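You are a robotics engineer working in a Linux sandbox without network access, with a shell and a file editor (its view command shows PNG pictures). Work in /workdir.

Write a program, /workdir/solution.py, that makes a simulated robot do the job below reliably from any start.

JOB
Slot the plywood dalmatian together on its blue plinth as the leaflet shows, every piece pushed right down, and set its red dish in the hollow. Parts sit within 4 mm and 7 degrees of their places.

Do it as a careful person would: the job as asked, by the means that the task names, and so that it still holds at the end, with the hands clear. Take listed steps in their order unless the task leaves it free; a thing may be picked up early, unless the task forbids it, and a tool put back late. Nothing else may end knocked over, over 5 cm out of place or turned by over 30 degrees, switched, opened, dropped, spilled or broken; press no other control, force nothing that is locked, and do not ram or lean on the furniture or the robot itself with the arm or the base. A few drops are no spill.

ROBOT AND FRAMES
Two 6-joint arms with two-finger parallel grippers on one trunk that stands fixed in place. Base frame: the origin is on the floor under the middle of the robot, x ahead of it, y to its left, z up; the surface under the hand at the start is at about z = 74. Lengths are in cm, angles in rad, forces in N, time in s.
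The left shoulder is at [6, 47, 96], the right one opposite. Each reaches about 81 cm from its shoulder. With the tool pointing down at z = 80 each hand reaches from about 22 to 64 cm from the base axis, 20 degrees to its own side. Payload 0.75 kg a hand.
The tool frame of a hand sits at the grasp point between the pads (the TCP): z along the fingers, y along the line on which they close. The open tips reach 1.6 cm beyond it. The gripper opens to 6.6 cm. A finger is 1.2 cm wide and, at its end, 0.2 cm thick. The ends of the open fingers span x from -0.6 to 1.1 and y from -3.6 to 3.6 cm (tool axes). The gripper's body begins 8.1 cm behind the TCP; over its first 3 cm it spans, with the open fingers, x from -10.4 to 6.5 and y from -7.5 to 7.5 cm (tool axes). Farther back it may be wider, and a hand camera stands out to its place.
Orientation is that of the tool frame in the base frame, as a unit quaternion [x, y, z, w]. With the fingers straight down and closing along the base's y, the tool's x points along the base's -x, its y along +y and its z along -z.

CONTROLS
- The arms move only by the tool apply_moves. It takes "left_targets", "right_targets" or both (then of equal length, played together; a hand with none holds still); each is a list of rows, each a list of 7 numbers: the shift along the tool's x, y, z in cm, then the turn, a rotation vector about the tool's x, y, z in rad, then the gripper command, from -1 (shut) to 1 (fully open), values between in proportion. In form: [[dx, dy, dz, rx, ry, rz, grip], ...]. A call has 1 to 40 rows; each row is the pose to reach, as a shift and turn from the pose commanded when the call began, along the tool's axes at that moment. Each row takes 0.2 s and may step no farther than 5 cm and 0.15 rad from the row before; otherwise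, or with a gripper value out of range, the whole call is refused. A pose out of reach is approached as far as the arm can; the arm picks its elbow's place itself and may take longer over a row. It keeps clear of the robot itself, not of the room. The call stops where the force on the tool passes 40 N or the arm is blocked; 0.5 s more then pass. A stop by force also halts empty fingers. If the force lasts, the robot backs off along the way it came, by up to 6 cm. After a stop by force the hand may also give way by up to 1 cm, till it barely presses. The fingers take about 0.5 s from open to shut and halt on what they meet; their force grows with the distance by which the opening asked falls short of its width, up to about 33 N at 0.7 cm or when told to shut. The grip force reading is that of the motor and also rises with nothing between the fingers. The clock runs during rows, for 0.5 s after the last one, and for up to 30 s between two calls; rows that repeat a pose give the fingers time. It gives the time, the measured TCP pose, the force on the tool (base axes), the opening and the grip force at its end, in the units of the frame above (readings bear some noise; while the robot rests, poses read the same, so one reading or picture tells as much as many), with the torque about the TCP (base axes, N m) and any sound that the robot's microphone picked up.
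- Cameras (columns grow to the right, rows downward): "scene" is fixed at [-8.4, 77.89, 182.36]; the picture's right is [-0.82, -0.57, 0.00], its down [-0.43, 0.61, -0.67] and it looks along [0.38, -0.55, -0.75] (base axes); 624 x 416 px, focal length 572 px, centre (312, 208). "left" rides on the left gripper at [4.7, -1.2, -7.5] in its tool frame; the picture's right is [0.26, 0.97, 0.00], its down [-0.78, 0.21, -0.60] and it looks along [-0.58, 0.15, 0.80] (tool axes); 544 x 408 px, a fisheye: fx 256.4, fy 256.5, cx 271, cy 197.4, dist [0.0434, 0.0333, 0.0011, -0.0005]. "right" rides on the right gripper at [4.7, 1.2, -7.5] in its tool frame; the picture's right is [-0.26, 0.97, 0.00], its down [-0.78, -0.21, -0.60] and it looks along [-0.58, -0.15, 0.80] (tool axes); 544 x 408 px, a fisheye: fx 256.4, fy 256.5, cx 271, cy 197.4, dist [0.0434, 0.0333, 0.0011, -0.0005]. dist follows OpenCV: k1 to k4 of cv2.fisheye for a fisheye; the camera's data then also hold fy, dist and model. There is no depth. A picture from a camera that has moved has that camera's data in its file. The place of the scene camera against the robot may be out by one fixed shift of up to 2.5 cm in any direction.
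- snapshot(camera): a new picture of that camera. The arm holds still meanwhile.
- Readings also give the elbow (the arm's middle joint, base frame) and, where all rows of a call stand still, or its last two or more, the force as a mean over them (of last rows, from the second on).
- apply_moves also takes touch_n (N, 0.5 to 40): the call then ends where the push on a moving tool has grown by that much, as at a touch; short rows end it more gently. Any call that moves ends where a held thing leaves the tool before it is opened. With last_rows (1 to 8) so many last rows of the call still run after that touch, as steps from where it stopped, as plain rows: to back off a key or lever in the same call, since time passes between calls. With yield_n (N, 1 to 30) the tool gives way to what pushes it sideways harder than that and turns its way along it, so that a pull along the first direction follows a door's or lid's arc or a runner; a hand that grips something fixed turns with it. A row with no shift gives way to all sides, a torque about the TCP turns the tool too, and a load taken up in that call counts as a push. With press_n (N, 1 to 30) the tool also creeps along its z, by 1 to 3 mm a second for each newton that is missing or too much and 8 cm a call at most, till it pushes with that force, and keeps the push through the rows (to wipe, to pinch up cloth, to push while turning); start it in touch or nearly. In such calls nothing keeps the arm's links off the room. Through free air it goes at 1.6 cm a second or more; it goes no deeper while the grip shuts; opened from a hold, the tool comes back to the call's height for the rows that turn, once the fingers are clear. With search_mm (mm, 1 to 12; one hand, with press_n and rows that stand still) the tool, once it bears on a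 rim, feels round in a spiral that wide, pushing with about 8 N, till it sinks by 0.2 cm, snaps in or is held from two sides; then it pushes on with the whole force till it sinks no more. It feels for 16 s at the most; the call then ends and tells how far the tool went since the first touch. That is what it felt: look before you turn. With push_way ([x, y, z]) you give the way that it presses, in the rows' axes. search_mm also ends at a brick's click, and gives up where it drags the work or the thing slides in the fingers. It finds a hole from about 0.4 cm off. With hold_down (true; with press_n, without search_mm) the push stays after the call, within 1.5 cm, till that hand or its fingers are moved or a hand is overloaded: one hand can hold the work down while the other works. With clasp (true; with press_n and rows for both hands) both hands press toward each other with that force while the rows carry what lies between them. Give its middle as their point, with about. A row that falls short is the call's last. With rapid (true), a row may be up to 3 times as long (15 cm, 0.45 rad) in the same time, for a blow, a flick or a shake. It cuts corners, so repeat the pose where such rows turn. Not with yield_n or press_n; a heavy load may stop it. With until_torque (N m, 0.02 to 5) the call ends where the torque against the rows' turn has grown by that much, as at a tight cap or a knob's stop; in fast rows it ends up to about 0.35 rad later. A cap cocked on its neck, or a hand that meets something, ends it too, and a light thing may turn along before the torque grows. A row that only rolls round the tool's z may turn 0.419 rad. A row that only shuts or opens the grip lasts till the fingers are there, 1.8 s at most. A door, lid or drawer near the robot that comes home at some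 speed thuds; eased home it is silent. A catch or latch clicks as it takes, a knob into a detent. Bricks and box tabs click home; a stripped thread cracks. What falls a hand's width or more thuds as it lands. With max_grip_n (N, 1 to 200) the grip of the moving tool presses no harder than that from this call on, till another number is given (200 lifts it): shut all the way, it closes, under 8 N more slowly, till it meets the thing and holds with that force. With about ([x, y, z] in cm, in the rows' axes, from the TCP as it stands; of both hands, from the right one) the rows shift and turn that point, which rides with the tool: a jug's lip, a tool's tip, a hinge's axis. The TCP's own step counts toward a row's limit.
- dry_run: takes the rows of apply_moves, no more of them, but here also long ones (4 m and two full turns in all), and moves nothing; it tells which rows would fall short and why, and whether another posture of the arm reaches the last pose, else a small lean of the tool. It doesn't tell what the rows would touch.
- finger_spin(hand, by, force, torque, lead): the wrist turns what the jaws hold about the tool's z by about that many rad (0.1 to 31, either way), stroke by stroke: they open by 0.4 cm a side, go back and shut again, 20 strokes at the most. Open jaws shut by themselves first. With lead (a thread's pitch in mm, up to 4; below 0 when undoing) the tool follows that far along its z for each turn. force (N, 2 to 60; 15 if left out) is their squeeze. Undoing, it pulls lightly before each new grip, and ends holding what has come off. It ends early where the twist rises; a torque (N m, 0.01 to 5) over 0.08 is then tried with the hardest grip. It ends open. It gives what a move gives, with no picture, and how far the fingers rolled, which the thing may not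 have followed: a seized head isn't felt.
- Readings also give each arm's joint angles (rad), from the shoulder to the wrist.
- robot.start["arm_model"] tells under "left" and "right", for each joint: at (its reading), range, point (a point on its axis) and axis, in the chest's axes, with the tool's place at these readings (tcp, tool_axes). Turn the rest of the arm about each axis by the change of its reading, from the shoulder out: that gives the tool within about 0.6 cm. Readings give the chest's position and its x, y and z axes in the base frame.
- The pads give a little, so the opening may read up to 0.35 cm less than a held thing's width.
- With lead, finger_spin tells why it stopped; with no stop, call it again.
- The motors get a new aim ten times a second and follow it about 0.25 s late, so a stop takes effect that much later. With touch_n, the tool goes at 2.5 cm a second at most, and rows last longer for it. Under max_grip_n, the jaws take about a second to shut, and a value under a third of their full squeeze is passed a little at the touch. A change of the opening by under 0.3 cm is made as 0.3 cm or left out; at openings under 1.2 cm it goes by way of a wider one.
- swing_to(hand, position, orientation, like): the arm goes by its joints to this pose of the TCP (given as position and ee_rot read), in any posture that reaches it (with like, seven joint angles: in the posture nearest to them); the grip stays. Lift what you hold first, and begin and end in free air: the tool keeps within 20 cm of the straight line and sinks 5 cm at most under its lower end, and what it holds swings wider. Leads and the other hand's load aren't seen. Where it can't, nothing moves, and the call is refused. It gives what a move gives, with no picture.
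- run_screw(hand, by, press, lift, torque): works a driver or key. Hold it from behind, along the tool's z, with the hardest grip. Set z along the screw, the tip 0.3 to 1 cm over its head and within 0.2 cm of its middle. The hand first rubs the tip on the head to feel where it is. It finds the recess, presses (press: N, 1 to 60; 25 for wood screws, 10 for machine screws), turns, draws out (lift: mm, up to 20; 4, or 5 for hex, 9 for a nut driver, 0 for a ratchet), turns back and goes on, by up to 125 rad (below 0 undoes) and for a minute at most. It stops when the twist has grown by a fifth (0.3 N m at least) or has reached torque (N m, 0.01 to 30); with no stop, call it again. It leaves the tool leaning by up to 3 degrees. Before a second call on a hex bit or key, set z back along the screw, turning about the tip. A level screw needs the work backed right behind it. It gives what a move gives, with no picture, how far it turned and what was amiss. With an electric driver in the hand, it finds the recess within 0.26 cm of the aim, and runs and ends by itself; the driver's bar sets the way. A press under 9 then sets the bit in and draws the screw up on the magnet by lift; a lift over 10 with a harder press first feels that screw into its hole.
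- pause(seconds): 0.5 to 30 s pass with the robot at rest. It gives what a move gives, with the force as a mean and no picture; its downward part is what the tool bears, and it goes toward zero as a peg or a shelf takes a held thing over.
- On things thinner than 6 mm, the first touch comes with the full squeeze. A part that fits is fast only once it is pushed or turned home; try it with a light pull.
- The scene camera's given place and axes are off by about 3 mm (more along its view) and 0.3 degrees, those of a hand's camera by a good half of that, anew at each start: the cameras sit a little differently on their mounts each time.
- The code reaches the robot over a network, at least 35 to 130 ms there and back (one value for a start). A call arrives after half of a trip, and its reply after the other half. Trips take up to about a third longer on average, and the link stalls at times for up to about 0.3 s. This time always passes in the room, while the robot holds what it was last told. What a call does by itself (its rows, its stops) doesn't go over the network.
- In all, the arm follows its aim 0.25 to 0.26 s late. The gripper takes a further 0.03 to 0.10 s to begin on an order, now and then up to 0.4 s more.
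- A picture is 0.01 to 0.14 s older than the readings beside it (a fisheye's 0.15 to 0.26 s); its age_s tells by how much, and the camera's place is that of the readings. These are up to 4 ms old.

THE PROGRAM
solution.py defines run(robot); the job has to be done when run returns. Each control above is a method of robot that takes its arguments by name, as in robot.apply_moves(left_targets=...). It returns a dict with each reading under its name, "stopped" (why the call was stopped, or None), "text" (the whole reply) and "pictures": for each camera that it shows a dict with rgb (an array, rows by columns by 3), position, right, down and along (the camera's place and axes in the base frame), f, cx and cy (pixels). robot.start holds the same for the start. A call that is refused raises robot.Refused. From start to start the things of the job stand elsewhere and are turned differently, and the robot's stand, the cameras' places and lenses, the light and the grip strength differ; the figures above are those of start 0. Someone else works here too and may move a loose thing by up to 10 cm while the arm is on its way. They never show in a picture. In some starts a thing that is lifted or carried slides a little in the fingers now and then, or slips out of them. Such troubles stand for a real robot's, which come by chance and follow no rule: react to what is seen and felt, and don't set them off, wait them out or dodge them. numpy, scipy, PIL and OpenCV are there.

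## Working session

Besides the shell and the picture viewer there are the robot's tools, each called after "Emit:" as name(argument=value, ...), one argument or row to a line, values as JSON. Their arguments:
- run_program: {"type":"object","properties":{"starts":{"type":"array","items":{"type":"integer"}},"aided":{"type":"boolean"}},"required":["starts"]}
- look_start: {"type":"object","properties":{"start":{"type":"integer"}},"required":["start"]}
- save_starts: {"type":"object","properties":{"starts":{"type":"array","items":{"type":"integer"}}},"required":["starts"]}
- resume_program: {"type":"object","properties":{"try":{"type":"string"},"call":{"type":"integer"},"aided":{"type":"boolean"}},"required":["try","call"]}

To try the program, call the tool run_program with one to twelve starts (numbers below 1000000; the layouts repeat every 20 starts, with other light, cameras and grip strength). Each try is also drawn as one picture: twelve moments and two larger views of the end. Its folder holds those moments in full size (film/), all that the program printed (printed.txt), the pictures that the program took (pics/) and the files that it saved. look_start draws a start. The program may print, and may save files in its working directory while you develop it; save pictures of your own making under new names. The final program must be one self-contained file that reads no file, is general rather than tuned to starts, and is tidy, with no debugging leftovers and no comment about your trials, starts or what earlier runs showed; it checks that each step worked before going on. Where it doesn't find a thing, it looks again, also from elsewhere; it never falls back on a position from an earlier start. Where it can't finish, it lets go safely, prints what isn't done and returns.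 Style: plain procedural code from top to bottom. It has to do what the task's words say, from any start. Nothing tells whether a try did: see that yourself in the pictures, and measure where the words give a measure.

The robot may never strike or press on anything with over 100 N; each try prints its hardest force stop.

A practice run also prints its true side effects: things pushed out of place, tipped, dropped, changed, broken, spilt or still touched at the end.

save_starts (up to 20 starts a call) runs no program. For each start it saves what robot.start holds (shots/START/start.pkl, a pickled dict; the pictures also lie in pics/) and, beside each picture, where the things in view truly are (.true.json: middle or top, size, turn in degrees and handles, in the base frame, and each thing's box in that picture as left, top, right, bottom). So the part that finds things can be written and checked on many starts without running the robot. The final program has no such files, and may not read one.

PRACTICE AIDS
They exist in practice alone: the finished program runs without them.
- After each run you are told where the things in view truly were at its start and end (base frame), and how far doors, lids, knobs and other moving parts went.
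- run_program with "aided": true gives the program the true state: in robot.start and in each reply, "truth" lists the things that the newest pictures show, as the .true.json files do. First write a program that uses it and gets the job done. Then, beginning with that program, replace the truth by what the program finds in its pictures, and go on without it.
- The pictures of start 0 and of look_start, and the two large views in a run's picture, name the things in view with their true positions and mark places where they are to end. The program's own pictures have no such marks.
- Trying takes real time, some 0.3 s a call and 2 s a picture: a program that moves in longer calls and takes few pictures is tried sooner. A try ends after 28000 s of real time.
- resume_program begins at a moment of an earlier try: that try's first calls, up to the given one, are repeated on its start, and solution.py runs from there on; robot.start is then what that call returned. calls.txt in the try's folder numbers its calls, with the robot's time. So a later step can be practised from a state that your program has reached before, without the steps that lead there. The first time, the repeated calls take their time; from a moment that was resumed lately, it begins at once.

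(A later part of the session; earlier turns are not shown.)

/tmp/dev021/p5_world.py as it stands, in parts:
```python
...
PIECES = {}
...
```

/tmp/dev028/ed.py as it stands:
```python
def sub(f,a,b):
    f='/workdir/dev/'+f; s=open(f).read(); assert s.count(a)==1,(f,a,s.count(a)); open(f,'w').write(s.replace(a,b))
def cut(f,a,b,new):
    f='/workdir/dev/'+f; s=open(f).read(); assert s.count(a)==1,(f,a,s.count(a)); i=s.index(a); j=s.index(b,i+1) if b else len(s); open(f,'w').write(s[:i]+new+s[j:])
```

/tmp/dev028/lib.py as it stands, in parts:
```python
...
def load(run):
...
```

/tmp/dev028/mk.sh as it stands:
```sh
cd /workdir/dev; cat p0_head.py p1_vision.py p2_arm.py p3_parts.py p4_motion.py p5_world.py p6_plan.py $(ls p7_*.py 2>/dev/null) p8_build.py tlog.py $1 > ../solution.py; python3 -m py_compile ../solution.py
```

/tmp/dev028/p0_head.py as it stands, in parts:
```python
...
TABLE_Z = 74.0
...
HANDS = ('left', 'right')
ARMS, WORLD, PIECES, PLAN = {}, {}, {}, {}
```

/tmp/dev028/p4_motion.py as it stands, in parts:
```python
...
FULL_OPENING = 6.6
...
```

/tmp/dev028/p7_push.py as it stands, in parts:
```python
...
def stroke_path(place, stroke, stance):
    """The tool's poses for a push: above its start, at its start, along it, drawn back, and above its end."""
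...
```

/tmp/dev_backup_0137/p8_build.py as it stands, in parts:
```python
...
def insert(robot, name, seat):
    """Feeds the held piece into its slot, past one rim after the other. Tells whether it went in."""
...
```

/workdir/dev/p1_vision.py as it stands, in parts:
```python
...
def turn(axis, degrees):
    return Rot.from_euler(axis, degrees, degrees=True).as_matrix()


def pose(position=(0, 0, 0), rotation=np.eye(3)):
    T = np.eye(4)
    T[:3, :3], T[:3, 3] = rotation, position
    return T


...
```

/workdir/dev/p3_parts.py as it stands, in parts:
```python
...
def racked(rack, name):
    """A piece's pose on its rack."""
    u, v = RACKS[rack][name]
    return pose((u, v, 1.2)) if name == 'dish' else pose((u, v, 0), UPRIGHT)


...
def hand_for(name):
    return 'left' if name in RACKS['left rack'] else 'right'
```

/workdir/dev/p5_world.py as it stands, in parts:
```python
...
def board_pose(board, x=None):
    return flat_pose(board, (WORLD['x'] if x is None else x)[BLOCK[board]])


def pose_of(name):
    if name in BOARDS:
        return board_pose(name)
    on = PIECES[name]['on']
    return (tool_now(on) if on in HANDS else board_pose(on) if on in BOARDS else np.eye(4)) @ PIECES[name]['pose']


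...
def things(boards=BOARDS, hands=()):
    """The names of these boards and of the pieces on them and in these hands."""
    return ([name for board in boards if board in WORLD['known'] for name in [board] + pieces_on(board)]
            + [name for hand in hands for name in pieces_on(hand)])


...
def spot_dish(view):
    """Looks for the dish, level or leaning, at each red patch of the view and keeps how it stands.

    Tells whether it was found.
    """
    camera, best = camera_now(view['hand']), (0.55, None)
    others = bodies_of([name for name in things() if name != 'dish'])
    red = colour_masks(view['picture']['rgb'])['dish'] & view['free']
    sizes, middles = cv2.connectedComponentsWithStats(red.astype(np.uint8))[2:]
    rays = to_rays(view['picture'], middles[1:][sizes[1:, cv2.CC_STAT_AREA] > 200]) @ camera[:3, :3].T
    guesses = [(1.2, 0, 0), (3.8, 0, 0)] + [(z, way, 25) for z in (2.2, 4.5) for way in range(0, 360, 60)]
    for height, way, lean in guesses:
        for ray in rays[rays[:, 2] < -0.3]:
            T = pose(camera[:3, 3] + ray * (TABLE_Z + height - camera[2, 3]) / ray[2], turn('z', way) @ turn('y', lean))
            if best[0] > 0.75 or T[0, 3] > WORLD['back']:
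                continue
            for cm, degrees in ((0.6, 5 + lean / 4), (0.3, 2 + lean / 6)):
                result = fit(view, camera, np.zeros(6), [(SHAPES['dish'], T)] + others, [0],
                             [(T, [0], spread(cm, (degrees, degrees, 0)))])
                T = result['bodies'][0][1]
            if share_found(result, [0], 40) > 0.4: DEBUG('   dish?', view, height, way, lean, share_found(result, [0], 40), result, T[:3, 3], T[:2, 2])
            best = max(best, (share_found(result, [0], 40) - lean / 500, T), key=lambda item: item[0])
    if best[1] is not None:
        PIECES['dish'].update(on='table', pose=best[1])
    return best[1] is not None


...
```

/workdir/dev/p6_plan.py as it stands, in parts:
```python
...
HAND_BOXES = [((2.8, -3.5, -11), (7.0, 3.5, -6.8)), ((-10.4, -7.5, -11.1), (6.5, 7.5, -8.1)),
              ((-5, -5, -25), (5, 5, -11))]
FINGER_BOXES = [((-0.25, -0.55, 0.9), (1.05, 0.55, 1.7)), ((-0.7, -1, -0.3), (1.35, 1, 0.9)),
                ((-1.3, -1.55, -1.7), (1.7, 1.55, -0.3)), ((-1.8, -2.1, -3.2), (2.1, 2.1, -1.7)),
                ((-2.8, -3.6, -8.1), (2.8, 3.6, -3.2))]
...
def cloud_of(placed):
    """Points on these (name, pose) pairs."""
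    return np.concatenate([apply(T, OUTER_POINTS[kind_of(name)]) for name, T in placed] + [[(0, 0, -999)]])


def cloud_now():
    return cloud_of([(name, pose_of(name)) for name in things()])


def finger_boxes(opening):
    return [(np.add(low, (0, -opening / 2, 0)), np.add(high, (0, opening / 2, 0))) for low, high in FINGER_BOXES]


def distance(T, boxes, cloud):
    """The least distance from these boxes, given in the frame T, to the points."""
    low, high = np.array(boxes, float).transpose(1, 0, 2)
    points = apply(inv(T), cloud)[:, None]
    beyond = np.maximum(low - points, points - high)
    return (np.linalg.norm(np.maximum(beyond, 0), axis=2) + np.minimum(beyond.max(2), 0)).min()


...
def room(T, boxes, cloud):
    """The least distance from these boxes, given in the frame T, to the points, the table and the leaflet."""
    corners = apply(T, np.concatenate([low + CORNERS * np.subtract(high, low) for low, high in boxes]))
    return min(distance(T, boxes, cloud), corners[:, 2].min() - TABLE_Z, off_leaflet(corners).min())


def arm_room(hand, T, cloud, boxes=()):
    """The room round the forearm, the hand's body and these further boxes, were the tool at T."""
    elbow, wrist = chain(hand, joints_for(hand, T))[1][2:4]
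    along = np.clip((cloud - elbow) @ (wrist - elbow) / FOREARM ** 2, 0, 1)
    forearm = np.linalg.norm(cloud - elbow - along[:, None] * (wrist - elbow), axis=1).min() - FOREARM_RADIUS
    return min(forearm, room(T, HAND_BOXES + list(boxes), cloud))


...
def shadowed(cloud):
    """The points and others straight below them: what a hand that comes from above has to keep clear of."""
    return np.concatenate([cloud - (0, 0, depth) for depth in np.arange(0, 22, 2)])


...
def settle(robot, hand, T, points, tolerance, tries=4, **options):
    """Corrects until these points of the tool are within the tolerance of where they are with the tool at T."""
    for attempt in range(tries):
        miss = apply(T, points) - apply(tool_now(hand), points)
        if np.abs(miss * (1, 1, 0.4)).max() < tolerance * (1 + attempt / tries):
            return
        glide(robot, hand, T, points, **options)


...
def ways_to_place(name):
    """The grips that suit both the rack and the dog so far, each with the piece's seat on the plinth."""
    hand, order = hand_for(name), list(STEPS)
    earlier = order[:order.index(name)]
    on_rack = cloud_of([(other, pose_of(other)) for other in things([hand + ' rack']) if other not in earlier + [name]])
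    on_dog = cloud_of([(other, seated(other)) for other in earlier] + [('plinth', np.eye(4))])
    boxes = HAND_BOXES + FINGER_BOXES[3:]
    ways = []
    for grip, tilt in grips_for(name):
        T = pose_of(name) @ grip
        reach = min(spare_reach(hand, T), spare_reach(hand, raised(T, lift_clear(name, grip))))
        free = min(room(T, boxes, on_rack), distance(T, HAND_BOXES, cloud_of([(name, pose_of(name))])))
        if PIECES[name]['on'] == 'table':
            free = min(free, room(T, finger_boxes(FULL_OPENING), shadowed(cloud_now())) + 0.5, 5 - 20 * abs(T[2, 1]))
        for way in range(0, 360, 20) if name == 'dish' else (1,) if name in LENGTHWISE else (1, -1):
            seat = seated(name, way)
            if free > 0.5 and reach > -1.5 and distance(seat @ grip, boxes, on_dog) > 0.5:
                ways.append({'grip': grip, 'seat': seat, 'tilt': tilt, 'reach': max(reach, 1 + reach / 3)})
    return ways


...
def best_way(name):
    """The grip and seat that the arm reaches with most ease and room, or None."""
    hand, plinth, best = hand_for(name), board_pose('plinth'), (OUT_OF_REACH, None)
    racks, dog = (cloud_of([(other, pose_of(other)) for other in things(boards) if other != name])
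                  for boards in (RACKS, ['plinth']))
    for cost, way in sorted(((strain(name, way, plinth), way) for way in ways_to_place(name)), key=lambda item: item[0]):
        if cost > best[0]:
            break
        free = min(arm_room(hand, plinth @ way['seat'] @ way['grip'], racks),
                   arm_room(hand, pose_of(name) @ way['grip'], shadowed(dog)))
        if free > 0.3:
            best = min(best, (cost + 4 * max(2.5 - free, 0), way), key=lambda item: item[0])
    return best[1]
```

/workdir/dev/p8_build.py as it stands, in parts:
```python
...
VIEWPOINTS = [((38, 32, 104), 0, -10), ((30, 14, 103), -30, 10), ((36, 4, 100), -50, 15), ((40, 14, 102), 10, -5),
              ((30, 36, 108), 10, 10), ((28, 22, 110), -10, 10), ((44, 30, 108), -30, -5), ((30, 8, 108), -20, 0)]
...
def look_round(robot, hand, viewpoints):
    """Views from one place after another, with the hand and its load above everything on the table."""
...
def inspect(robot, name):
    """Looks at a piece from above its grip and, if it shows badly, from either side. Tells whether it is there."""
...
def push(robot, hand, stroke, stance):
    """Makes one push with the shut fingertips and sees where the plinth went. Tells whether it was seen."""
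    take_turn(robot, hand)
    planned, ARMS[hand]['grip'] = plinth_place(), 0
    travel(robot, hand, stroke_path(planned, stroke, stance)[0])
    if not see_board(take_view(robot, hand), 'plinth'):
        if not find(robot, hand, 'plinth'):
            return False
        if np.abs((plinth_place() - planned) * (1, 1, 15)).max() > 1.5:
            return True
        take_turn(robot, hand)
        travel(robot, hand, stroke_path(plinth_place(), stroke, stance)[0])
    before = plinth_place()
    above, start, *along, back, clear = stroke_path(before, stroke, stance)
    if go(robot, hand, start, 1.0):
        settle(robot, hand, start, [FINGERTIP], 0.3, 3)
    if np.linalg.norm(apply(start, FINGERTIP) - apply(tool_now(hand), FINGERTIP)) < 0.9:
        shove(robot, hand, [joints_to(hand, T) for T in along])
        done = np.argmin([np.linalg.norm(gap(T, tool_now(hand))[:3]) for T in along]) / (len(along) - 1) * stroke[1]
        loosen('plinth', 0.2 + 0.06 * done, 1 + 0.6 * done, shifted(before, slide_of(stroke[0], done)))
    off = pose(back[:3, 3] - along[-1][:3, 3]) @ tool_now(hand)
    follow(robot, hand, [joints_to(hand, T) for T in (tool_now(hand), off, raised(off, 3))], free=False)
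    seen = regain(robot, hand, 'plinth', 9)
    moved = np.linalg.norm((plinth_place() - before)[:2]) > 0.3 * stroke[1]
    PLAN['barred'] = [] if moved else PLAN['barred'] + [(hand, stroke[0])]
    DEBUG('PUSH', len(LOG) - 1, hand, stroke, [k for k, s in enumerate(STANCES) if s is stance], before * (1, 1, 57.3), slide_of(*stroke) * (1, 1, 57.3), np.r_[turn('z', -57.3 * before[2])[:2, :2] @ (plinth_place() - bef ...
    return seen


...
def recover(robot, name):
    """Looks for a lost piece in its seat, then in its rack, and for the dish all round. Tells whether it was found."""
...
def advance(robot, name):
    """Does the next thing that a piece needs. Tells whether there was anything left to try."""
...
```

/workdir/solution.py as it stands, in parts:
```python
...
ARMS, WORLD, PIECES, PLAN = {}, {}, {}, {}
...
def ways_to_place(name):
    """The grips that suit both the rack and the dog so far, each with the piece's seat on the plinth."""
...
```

```bash
cd /workdir && sed -n 331,640p dev/p8_build.py; cat dev/tlog.py dev/t4.py
```

```text
    """The height under which a piece has surely passed all rims."""
    return min(rims_of(name, board)[-1] - 0.23, 0.9 if 'legs' in name else 0.7)


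def lowest(name, board):
    """How low a piece is pressed. The bone is left to slide the last bit, as a push on it would tip the head."""
    return 0.15 if (name, board) == ('bone', 'plinth') else -0.5


def can_set(name, board, seat):
    """Whether the hand still holds the piece, and so that it has the reach and the room to set it there."""
    hand, others = hand_for(name), cloud_now()
    tools = [tool_for(name, board, seat, height) for height in (0, rims_of(name, board)[0] + 0.35)]
    turned = np.linalg.norm(gap(PIECES[name]['grip'], inv(PIECES[name]['pose']))[3:])
    return (holding(name) and turned < np.radians(25 if board == 'plinth' else 60)
            and arm_room(hand, tools[0], others) > -0.5 and spare_reach(hand, np.array(tools)).min() > -0.3)


def aim(robot, name, board, seat, most_misfit=1.6):
    """Looks at the held piece and at what it slots into. Gives its seat as that now stands, or None."""
    hand, receivers = hand_for(name), STEPS[name][2] if board == 'plinth' else ()
    if not holding(name):
        return None
    view = take_view(robot, hand)
    see_held(view, name)
    result = see_board(view, board, receivers)
    if result is None:
        DEBUG('  dog None', view)
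        return None
    if not can_set(name, board, seat):
        DEBUG('  CANNOT SET', view)
        return None
    if any(PIECES[other]['amiss'] and (result['found'][other] < 0.5 or misfit(other) > most_misfit)
           for other in receivers):
        DEBUG('  RECEIVER AMISS', view)
        return None
    shifts = [apply(result['poses'][other] @ inv(PIECES[other]['seat']), point) - point
              for other, point in zip(receivers, apply(seat, joint_points(name)))]
    DEBUG('  dog', view, result, np.array(shifts).ravel()[:, None].T, off_goal(name, board, seat).ravel()[:, None].T, [round(float(result['found'][o]),2) for o in receivers])
    return pose(np.minimum(np.mean(shifts, 0), (np.inf, np.inf, 0))) @ seat if shifts else seat


def lower(robot, name, board, goal, top, bottom):
    """Lowers the held piece step by step. Gives the height at which it caught on something, or None."""
    hand, reached = hand_for(name), top
    for height in np.linspace(top, bottom, int(np.ceil((top - bottom) / 0.85)) + 1)[1:]:
        for attempt in range(3):
            before = reached
            target = np.clip(reached - 0.9, lowest(name, board) - 0.3, height) if attempt else height
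            glide(robot, hand, tool_for(name, board, goal, target), held_points(name), free=False)
            if attempt or name == 'backbone':
                see_held(take_view(robot, hand), name)
            reached = off_goal(name, board, goal)[:, 2].max()
            DEBUG('down', target, off_goal(name, board, goal).ravel()[:, None].T, FORCE(hand))
            if reached < height + 0.25 or ARMS[hand]['force'][2] > CATCH_FORCE or (attempt and reached > before - 0.2):
                break
        if reached > height + 0.25 or not holding(name):
            return reached
    return None


def feel_round(robot, hand):
    """Presses the held thing lightly on the rim that it stands on, and feels round until it sinks."""
    arm = ARMS[hand]
    reply = robot.apply_moves(**{hand + '_targets': [[0, 0, 0, 0, 0, 0, -1]] * 2}, press_n=6, search_mm=4,
                              push_way=(-arm['read'][2, :3]).tolist())
    note_readings(reply)
    forget_command(arm)
    if not reply['stopped']:
        # The spiral leaves the command off to one side; a stop at a touch brings it back to the hand.
        go(robot, hand, raised(tool_now(hand), -1.5), 0.3, free=False, touch_n=2)


def press_home(robot, name, board, goal):
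    glide(robot, hand_for(name), tool_for(name, board, goal, lowest(name, board)), held_points(name), free=False)
    DEBUG('press', off_goal(name, board, goal).ravel()[:, None].T, FORCE(hand_for(name)))


def ease_off(robot, name, board, goal):
    """Takes the load off the piece, so that neither it nor the hand springs aside when the fingers open."""
    hand, points = hand_for(name), held_points(name)
    eased = tool_for(name, board, goal, off_goal(name, board, goal)[:, 2].max() + 0.12)
    glide(robot, hand, eased, points, free=False)
    settle(robot, hand, eased, points, 0.1, 4, free=False)
    DEBUG('relaxed', off_goal(name, board, goal).ravel()[:, None].T, FORCE(hand))


def feed(robot, name, board, seat):
    """Feeds the held piece past one rim after the other and presses it home. Tells whether it may be let go."""
    hand, piece, rims = hand_for(name), PIECES[name], rims_of(name, board)
    travel(robot, hand, within_reach(hand, tool_for(name, board, seat, rims[0] + 2.2)))
    goal, height = aim(robot, name, board, seat), rims[0] + 0.35
    if goal is None or np.abs(off_goal(name, board, goal)[:, :2]).max() > 3:
        return False
    glide(robot, hand, tool_for(name, board, goal, height), held_points(name))
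    while piece['misses'] < len(AIMS):
        goal = aim(robot, name, board, seat, 0.95 if height < rims[0] else 1.6)
        if goal is None:
            return False
        goal = pose(np.r_[AIMS[piece['misses']], 0]) @ goal
        settle(robot, hand, tool_for(name, board, goal, height), held_points(name), 0.09, 5, hop=0.7)
        DEBUG('settled', height, off_goal(name, board, goal).ravel()[:, None].T, len(LOG))
        below = max([rim + 0.3 for rim in rims if rim + 0.7 < height] + [0])
        caught = lower(robot, name, board, goal, height, max(below, lowest(name, board)))
        if caught is None and below > 0:
            height = below
            continue
        low = max(past_rims(name, board), rims[-1] - 0.7 if piece['misses'] > 1 else 0)
        if name == 'dish' and caught is not None and caught > low and holding(name):
            feel_round(robot, hand)
            DEBUG('FELT', caught, off_goal(name, board, goal).mean(0))
            caught = off_goal(name, board, goal)[:, 2].mean()
        if caught is None or caught < low:
            press_home(robot, name, board, goal)
            goal = aim(robot, name, board, seat)
            if goal is None or np.abs(off_goal(name, board, goal)[:, :2]).max() > 0.55:
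                DEBUG('BESIDE')
                return False
            caught = off_goal(name, board, goal)[:, 2].max()
            if caught < low:
                ease_off(robot, name, board, pose((goal[0, 3] - seat[0, 3], 0, 0)) @ seat)
                return True
            DEBUG('NOT HOME', caught)
        DEBUG('MISS', caught)
        piece['misses'], height = piece['misses'] + 1, max(caught, rims[-1]) + 0.35
        glide(robot, hand, tool_for(name, board, goal, height), held_points(name), hop=0.7, free=False)
    return False


def let_go(robot, name, board, seat):
    """Opens the fingers and draws them up off the piece."""
    hand, grip = hand_for(name), inv(PIECES[name]['pose'])
    set_grip(robot, hand, clearing(name))
    PIECES[name].update(on=board, pose=seat, amiss=False)
    go(robot, hand, raised(tool_now(hand), lift_clear(name, grip) + 1), 0.7, free=False)


def set_on(robot, name, board, seat):
    """Slots the held piece into the plinth or its rack and lets go. Tells whether it went in."""
    hand, piece = hand_for(name), PIECES[name]
    piece['misses'] = 0
    for _ in range(3):
        if piece['misses'] == len(AIMS) or not can_set(name, board, seat):
            break
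        take_turn(robot, hand)
        if feed(robot, name, board, seat):
            let_go(robot, name, board, seat)
            return True
        if not (holding(name) and regain(robot, hand, board, 7)):
            break
    return False


def put_back(robot, name):
    """Returns the held piece to its rack. If it won't go into its slot, it is set down on it."""
    hand = hand_for(name)
    rack, place = hand + ' rack', racked(hand + ' rack', name)
    DEBUG('PUT BACK', name)
    if set_on(robot, name, rack, place):
        return
    if holding(name):
        T = leaned_in(hand, board_pose(rack) @ place @ PIECES[name]['grip'])
        travel(robot, hand, within_reach(hand, raised(T, 5)))
        go(robot, hand, T, 0.5, free=False, touch_n=7)
        let_go(robot, name, rack, place)
    DEBUG('LOST', name, len(LOG), tool_now(hand)[:3, 3])
    PIECES[name]['on'] = None


# ---------------------------------------------------------------- the job

def fetch(robot, name):
    """Readies the plinth for a piece and lifts the piece from its rack. Tells whether the arm can get it there."""
    piece, way = PIECES[name], arrange(robot, name)
    DEBUG('=====', name, way and (way['tilt'], round(float(way['reach']), 1), way['grip'][:3, 3]), LAST['clock'], len(LOG))
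    if way is None:
        return False
    piece.update(grip=way['grip'], seat=way['seat'])
    if not inspect(robot, name):
        piece['on'] = None
    elif spare_reach(hand_for(name), pose_of(name) @ way['grip']) > -2 and pick(robot, name):
        put_back(robot, name)
    return True


def set_upright(robot, name, press):
    """Pinches a set piece and brings it, with what it carries, squarely to its seat."""
    hand, piece, seat = hand_for(name), PIECES[name], PIECES[name]['seat']
    stack, load = next(with_load(base) for base in STEPS if name in with_load(base)), with_load(name)[1:]
    aside = (apply(piece['pose'] @ piece['grip'], FINGERTIP) - apply(seat @ piece['grip'], FINGERTIP))[1]
    if not grasp(robot, name):
        return
    for other in load:
        PIECES[other].update(on=hand, pose=piece['pose'] @ inv(seat) @ PIECES[other]['seat'])
    if press:
        press_home(robot, name, 'plinth', seat)
    for _ in range(2):
        aim(robot, name, 'plinth', seat)
        # What leans springs back a little, so it is taken a little past upright.
        T = tool_for(name, 'plinth', pose((0, -0.3 * aside, 0)) @ seat, 0.1)
        settle(robot, hand, T, held_points(name), 0.08, free=False)
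        DEBUG('upright', off_goal(name, 'plinth', seat).ravel()[:, None].T, aside)
    for other in set(stack) - {name}:
        PIECES[other].update(on='plinth', pose=PIECES[other]['seat'])
    let_go(robot, name, 'plinth', seat)


def straighten(robot, name):
    """Pushes a piece on the plinth squarely down, or lifts it if it stands on a rim. Tells whether that can be done."""
    piece, grip = PIECES[name], regrip(name)
    height = off_goal(name, 'plinth', piece['seat'])[:, 2].max()
    lift = name in ('dish', 'bone') or height > past_rims(name, 'plinth')
    DEBUG('STRAIGHTEN', name, off_seat(name, piece['pose']), fault(name), lift, grip is not None and grip[:3, 3])
    if grip is None or (lift and any(name in STEPS[other][2] for other in pieces_on('plinth'))):
        return False
    piece['grip'] = grip
    set_grip(robot, hand_for(name), clearing(name))
    if lift:
        pick(robot, name)
    else:
        set_upright(robot, name, height > 0.12)
    return True


def recover(robot, name):
    """Looks for a lost piece in its seat, then in its rack, and for the dish all round. Tells whether it was found."""
    piece, rack = PIECES[name], hand_for(name) + ' rack'
    piece.update(on='plinth', pose=piece['seat'])
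    if inspect(robot, name):
        return True
    piece.update(on=None, done=False)
    if name == 'dish':
        return any(spot_dish(view) for hand in HANDS[::-1] for view in look_round(robot, hand, VIEWPOINTS))
    piece.update(on=rack, pose=racked(rack, name))
    if not inspect(robot, name):
        piece['on'] = None
    return piece['on'] is not None


def advance(robot, name):
    """Does the next thing that a piece needs. Tells whether there was anything left to try."""
    piece = PIECES[name]
    if piece['on'] is None:
        return recover(robot, name)
    if piece['on'] in (*RACKS, 'table'):
        return fetch(robot, name)
    if piece['on'] in HANDS:
        if not set_on(robot, name, 'plinth', piece['seat']):
            put_back(robot, name)
    elif not inspect(robot, name):
        piece['on'] = None
    elif fault(name) < piece['allowed']:
        piece.update(pose=piece['seat'], done=True, amiss=False)
    else:
        piece.update(allowed=min(piece['allowed'] + 0.1, 0.85), amiss=True)
        return straighten(robot, name)
    return True


def undone():
    return [name for name in STEPS if PIECES[name]['amiss'] or not PIECES[name]['done']]


def assemble(robot):
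    """Works through the leaflet, going back to any piece that has been disturbed since it was set."""
    passed_over = set()
    while set(undone()) - passed_over:
        name = (pieces_on('left') + pieces_on('right') + [name for name in undone() if name not in passed_over])[0]
        piece = PIECES[name]
        STEP(name)  # DEBUG
        piece['tries'] += 1
        if (piece['tries'] > 20 and piece['on'] not in HANDS) or not advance(robot, name):
            DEBUG('FAILED', name, piece['on'], piece['done'])
            if not (piece['done'] or is_set(name)):
                return
            piece.update(on='plinth', pose=piece['seat'], done=True, amiss=True)
            passed_over.add(name)


def review(robot):
    """Looks the dog over from both sides; if it doesn't show, each piece is in doubt. Tells whether all is well."""
    DEBUG('##### review', len(LOG) - 1)
    fits = [see_board(view, 'plinth') for hand in HANDS for view in look_round(robot, hand, VIEWPOINTS[1:3])]
    for result in fits: DEBUG('review', result, result and {n: (round(float(result['found'][n]), 2), round(float(fault(n)), 1)) for n in result['found']})
    if not any(fits):
        for piece in PIECES.values():
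            piece['amiss'] = True
    return not undone()


def build(robot):
    start_arms(robot.start)
    start_world()
    try:
        if survey(robot):
            assemble(robot)
            for _ in range(3):
                if not all(piece['done'] for piece in PIECES.values()) or review(robot):
                    break
                assemble(robot)
        else:
            print('Not found:', ', '.join(board for board in BOARDS if board not in WORLD['known']))
    except robot.Refused as refusal:
        print('The robot refused a move:', refusal)
    for name in pieces_on('left') + pieces_on('right'):
        put_back(robot, name)
    for hand in HANDS:
        park(robot, hand)
    print('Not done: ' + ', '.join(undone()) if undone() else 'The dog is built and its dish is set.')
    DEBUG('DONE', undone(), LAST['clock'])


import pickle, time, traceback
np.set_printoptions(precision=2,suppress=True,linewidth=200)
LOG=[]; OUT=open('debug.txt','w'); LAST={}; FITS=[]
def DEBUG(*a):
    out=[]
    for x in a:
        if isinstance(x,dict) and 'picture' in x: out.append(f'#{len(LOG)-1}')
        elif isinstance(x,dict) and 'hits' in x:
            out.append(f"[{int(x['hits'].sum())}/{int(x['count'].sum())}]")
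        elif isinstance(x,np.ndarray) and x.shape==(6,): out.append(str(x*[1,1,1,57.3,57.3,57.3]))
        elif isinstance(x,float): out.append(f'{x:.2f}')
        else: out.append(str(x))
    print(*out,file=OUT,flush=True)
_fit=fit
def fit(view,camera,sigma,bodies,wanted,loose=(),search=True):
    r=_fit(view,camera,sigma,bodies,wanted,loose,search)
    names={id(s):n for n,s in SHAPES.items()}
    FITS.append(dict(i=len(LOG)-1,hand=view.get('hand'),pivot=view['pivot'],mount=ARMS[view['hand']]['mount'],opening=ARMS[view['hand']]['opening'],camera=camera,sigma=sigma,bodies=[(names[id(s)],T) for s,T in bodies],wanted=list(wanted),loose=list(loose),search=search,pixel=r.get('pixel'),hit=r.get('hit'),hits=r['hits'],count=r['count'],out=r['camera']))
    return r
def FORCE(h): return LAST[h+'_force']
def TRUTH(robot,name=None):
    r=robot.r.snapshot(camera='scene')
    return [(t['name'],t['centre'],t['yaw'],t['tilt']) for t in r.get('truth',[]) if name is None or t['name'].split()[-1] in name]
class Spy:
    def __init__(s,robot): s.r=robot; s.start=robot.start; s.Refused=robot.Refused; LOG.append(('start',dict(robot.start),{})); s.tag=''
    def __getattr__(s,name):
        f=getattr(s.r,name)
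        def g(**kw):
            r=f(**kw); LOG.append(('snap '+s.tag if name=='snapshot' else name,dict(r),{h:ARMS[h]['command'].copy() for h in ARMS}))
            if name!='snapshot': LAST.update(r)
            if name=='apply_moves':
                odd=[l for l in r['text'].split('\n') if ': [' not in l and 'width' not in l and 'grasp_force' not in l and 'clock' not in l and 'stops so far' not in l]
                if odd: DEBUG('NOTE',len(LOG)-1,r['stopped'],odd)
            return r
        return g
def run(robot):
    try: main(Spy(robot))
    except Exception: DEBUG(traceback.format_exc())
    finally: pickle.dump(LOG,open('log.pkl','wb')); pickle.dump(FITS,open('fits.pkl','wb'))

CURRENT=[None]
def STEP(name):
    if CURRENT[0]!=name:
        CURRENT[0]=name
        pickle.dump((ARMS,WORLD,PIECES),open(f'state_{len(LOG)-1}.pkl','wb'))
        DEBUG('#####',name,len(LOG)-1)
main=build
```

```bash
cd /workdir && cp -r dev /tmp/dev036 && cat > /tmp/e1.py <<'EOF'
import sys; sys.path.insert(0,'/workdir/dev')
from ed import *
sub('p6_plan.py', """    boxes = HAND_BOXES + FINGER_BOXES[3:]
    ways = []
""", """    around = cloud_of([(other, pose_of(other)) for other in things() if other not in (name, PIECES[name]['on'])])
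    boxes = HAND_BOXES + FINGER_BOXES[3:]
    ways = []
""")
sub('p6_plan.py', """        if PIECES[name]['on'] == 'table':
            free = min(free, room(T, finger_boxes(FULL_OPENING), shadowed(cloud_now())) + 0.5, 5 - 20 * abs(T[2, 1]))
""", """        elbow_room = distance(T, finger_boxes(FULL_OPENING), shadowed(around)) if name == 'dish' else np.inf
        free = min(free, elbow_room, 5 - 20 * abs(T[2, 1]))
""")
sub('p6_plan.py', """                ways.append({'grip': grip, 'seat': seat, 'tilt': tilt, 'reach': max(reach, 1 + reach / 3)})
""", """                ways.append({'grip': grip, 'seat': seat, 'tilt': tilt, 'reach': max(reach, 1 + reach / 3),
                             'room': elbow_room})
""")
sub('p6_plan.py', """        free = min(arm_room(hand, plinth @ way['seat'] @ way['grip'], racks),
""", """        free = min(way['room'], arm_room(hand, plinth @ way['seat'] @ way['grip'], racks),
""")
import re
s=open('/workdir/dev/p6_plan.py').read().replace('elbow_room','finger_room'); open('/workdir/dev/p6_plan.py','w').write(s)
sub('p6_plan.py', """        if np.abs(miss * (1, 1, 0.4)).max() < tolerance * (1 + attempt / tries):
            return
""", """        blocked = miss[:, 2].max() < -0.4 and ARMS[hand]['force'][2] > 12
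        if blocked or np.abs(miss * (1, 1, 0.4)).max() < tolerance * (1 + attempt / tries):
            return
""")
cut('p8_build.py', "def recover(robot, name):", "def advance(robot, name):", '''def recover(robot, name):
    """Looks for a lost piece in its seat, then in its rack, or for the dish all round. Tells whether it was found."""
    piece, rack = PIECES[name], hand_for(name) + ' rack'
    piece.update(on='plinth', pose=piece['seat'])
    if inspect(robot, name):
        return True
    piece.update(on=None, done=False)
    if name != 'dish':
        piece.update(on=rack, pose=racked(rack, name))
        if not inspect(robot, name):
            piece['on'] = None
    elif any(spot_dish(view) for hand in HANDS[::-1] for view in look_round(robot, hand, VIEWPOINTS)):
        for board, place in (('plinth', piece['seat']), (rack, racked(rack, name))):
            if np.linalg.norm((board_pose(board) @ place - pose_of(name))[:3, 3] * (1, 1, 0.7)) < 1:
                piece.update(on=board, pose=place)
    return piece['on'] is not None


''')
sub('p5_world.py', """            T = pose(camera[:3, 3] + ray * (TABLE_Z + height - camera[2, 3]) / ray[2], turn('z', way) @ turn('y', lean))
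""", """            T = pose(camera[:3, 3] + ray * (TABLE_Z + height - camera[2, 3]) / ray[2],
                     turn('z', way) @ turn('y', lean) @ turn('z', -way))
""")
sub('p8_build.py', "    above, start, *along, back, clear = stroke_path(before, stroke, stance)\n", "    start, *along, back = stroke_path(before, stroke, stance)[1:-1]\n")
EOF
python3 /tmp/e1.py && sed -n '/^def ways_to_place/,/^def regrip/p' dev/p6_plan.py && cat dev/ed.py && sh dev/mk.sh t4.py && ls runs | tail -20
```

```text
def ways_to_place(name):
    """The grips that suit both the rack and the dog so far, each with the piece's seat on the plinth."""
    hand, order = hand_for(name), list(STEPS)
    earlier = order[:order.index(name)]
    on_rack = cloud_of([(other, pose_of(other)) for other in things([hand + ' rack']) if other not in earlier + [name]])
    on_dog = cloud_of([(other, seated(other)) for other in earlier] + [('plinth', np.eye(4))])
    around = cloud_of([(other, pose_of(other)) for other in things() if other not in (name, PIECES[name]['on'])])
    boxes = HAND_BOXES + FINGER_BOXES[3:]
    ways = []
    for grip, tilt in grips_for(name):
        T = pose_of(name) @ grip
        reach = min(spare_reach(hand, T), spare_reach(hand, raised(T, lift_clear(name, grip))))
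        free = min(room(T, boxes, on_rack), distance(T, HAND_BOXES, cloud_of([(name, pose_of(name))])))
        finger_room = distance(T, finger_boxes(FULL_OPENING), shadowed(around)) if name == 'dish' else np.inf
        free = min(free, finger_room, 5 - 20 * abs(T[2, 1]))
        for way in range(0, 360, 20) if name == 'dish' else (1,) if name in LENGTHWISE else (1, -1):
            seat = seated(name, way)
            if free > 0.5 and reach > -1.5 and distance(seat @ grip, boxes, on_dog) > 0.5:
                ways.append({'grip': grip, 'seat': seat, 'tilt': tilt, 'reach': max(reach, 1 + reach / 3),
                             'room': finger_room})
    return ways


def regrip(name):
def sub(f,a,b):
    f='/workdir/dev/'+f; s=open(f).read(); assert s.count(a)==1,(f,a,s.count(a)); open(f,'w').write(s.replace(a,b))
def cut(f,a,b,new):
    f='/workdir/dev/'+f; s=open(f).read(); assert s.count(a)==1,(f,a,s.count(a)); i=s.index(a); j=s.index(b,i+1) if b else len(s); open(f,'w').write(s[:i]+new+s[j:])
028_start100
028_start101
028_start102
028_start103
028_start104
028_start106
028_start107
028_start108
028_start109
028_start110
028_start112
028_start118
029_start106
030_start108
031_start29
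032_start29
033_start29
034_start19
035_start19
036_start108
```

```bash
cd /workdir && cat > /tmp/dw.py <<'EOF'
import sys, pickle, glob, os
sys.path.insert(0,'/workdir'); os.chdir('/tmp')
import solution as S, numpy as np
for d in sorted(glob.glob('/workdir/runs/028_start*')):
    f=sorted(glob.glob(d+'/state_*.pkl')+glob.glob(d+'/*/state_*.pkl'), key=lambda f:int(f.split('_')[-1][:-4]))
    if not f: print(d,'none'); continue
    A,W,P=pickle.load(open(f[0],'rb'))
    S.ARMS.update(A); S.WORLD.update(W); S.PIECES.update(P)
    w=S.ways_to_place('dish')
    print(d[-8:], len(w)//18, np.round(np.percentile([x['room'] for x in w],[0,25,50,75,100]),1), np.round(max(x['reach'] for x in w),1))
EOF
python3 /tmp/dw.py
```

```text
start100 20 [0.6 1.1 1.7 2.7 3.7] 24.9
start101 23 [0.7 1.2 2.  3.  3.8] 24.5
start102 24 [0.6 1.2 1.9 2.8 3.8] 24.0
start103 20 [0.7 1.2 1.9 2.7 3.7] 25.8
start104 23 [0.6 1.1 1.9 2.8 3.8] 23.6
start106 22 [0.6 1.1 1.9 2.7 3.7] 24.5
start107 24 [0.7 1.2 1.9 2.9 3.8] 24.9
start108 23 [0.7 1.2 2.  3.  3.8] 25.2
start109 23 [0.7 1.2 2.  3.  3.8] 25.5
start110 25 [0.7 1.3 2.  2.9 3.8] 24.7
start112 26 [0.6 1.2 2.  2.9 3.8] 19.7
start118 20 [0.6 1.1 1.7 2.7 3.7] 25.6
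```

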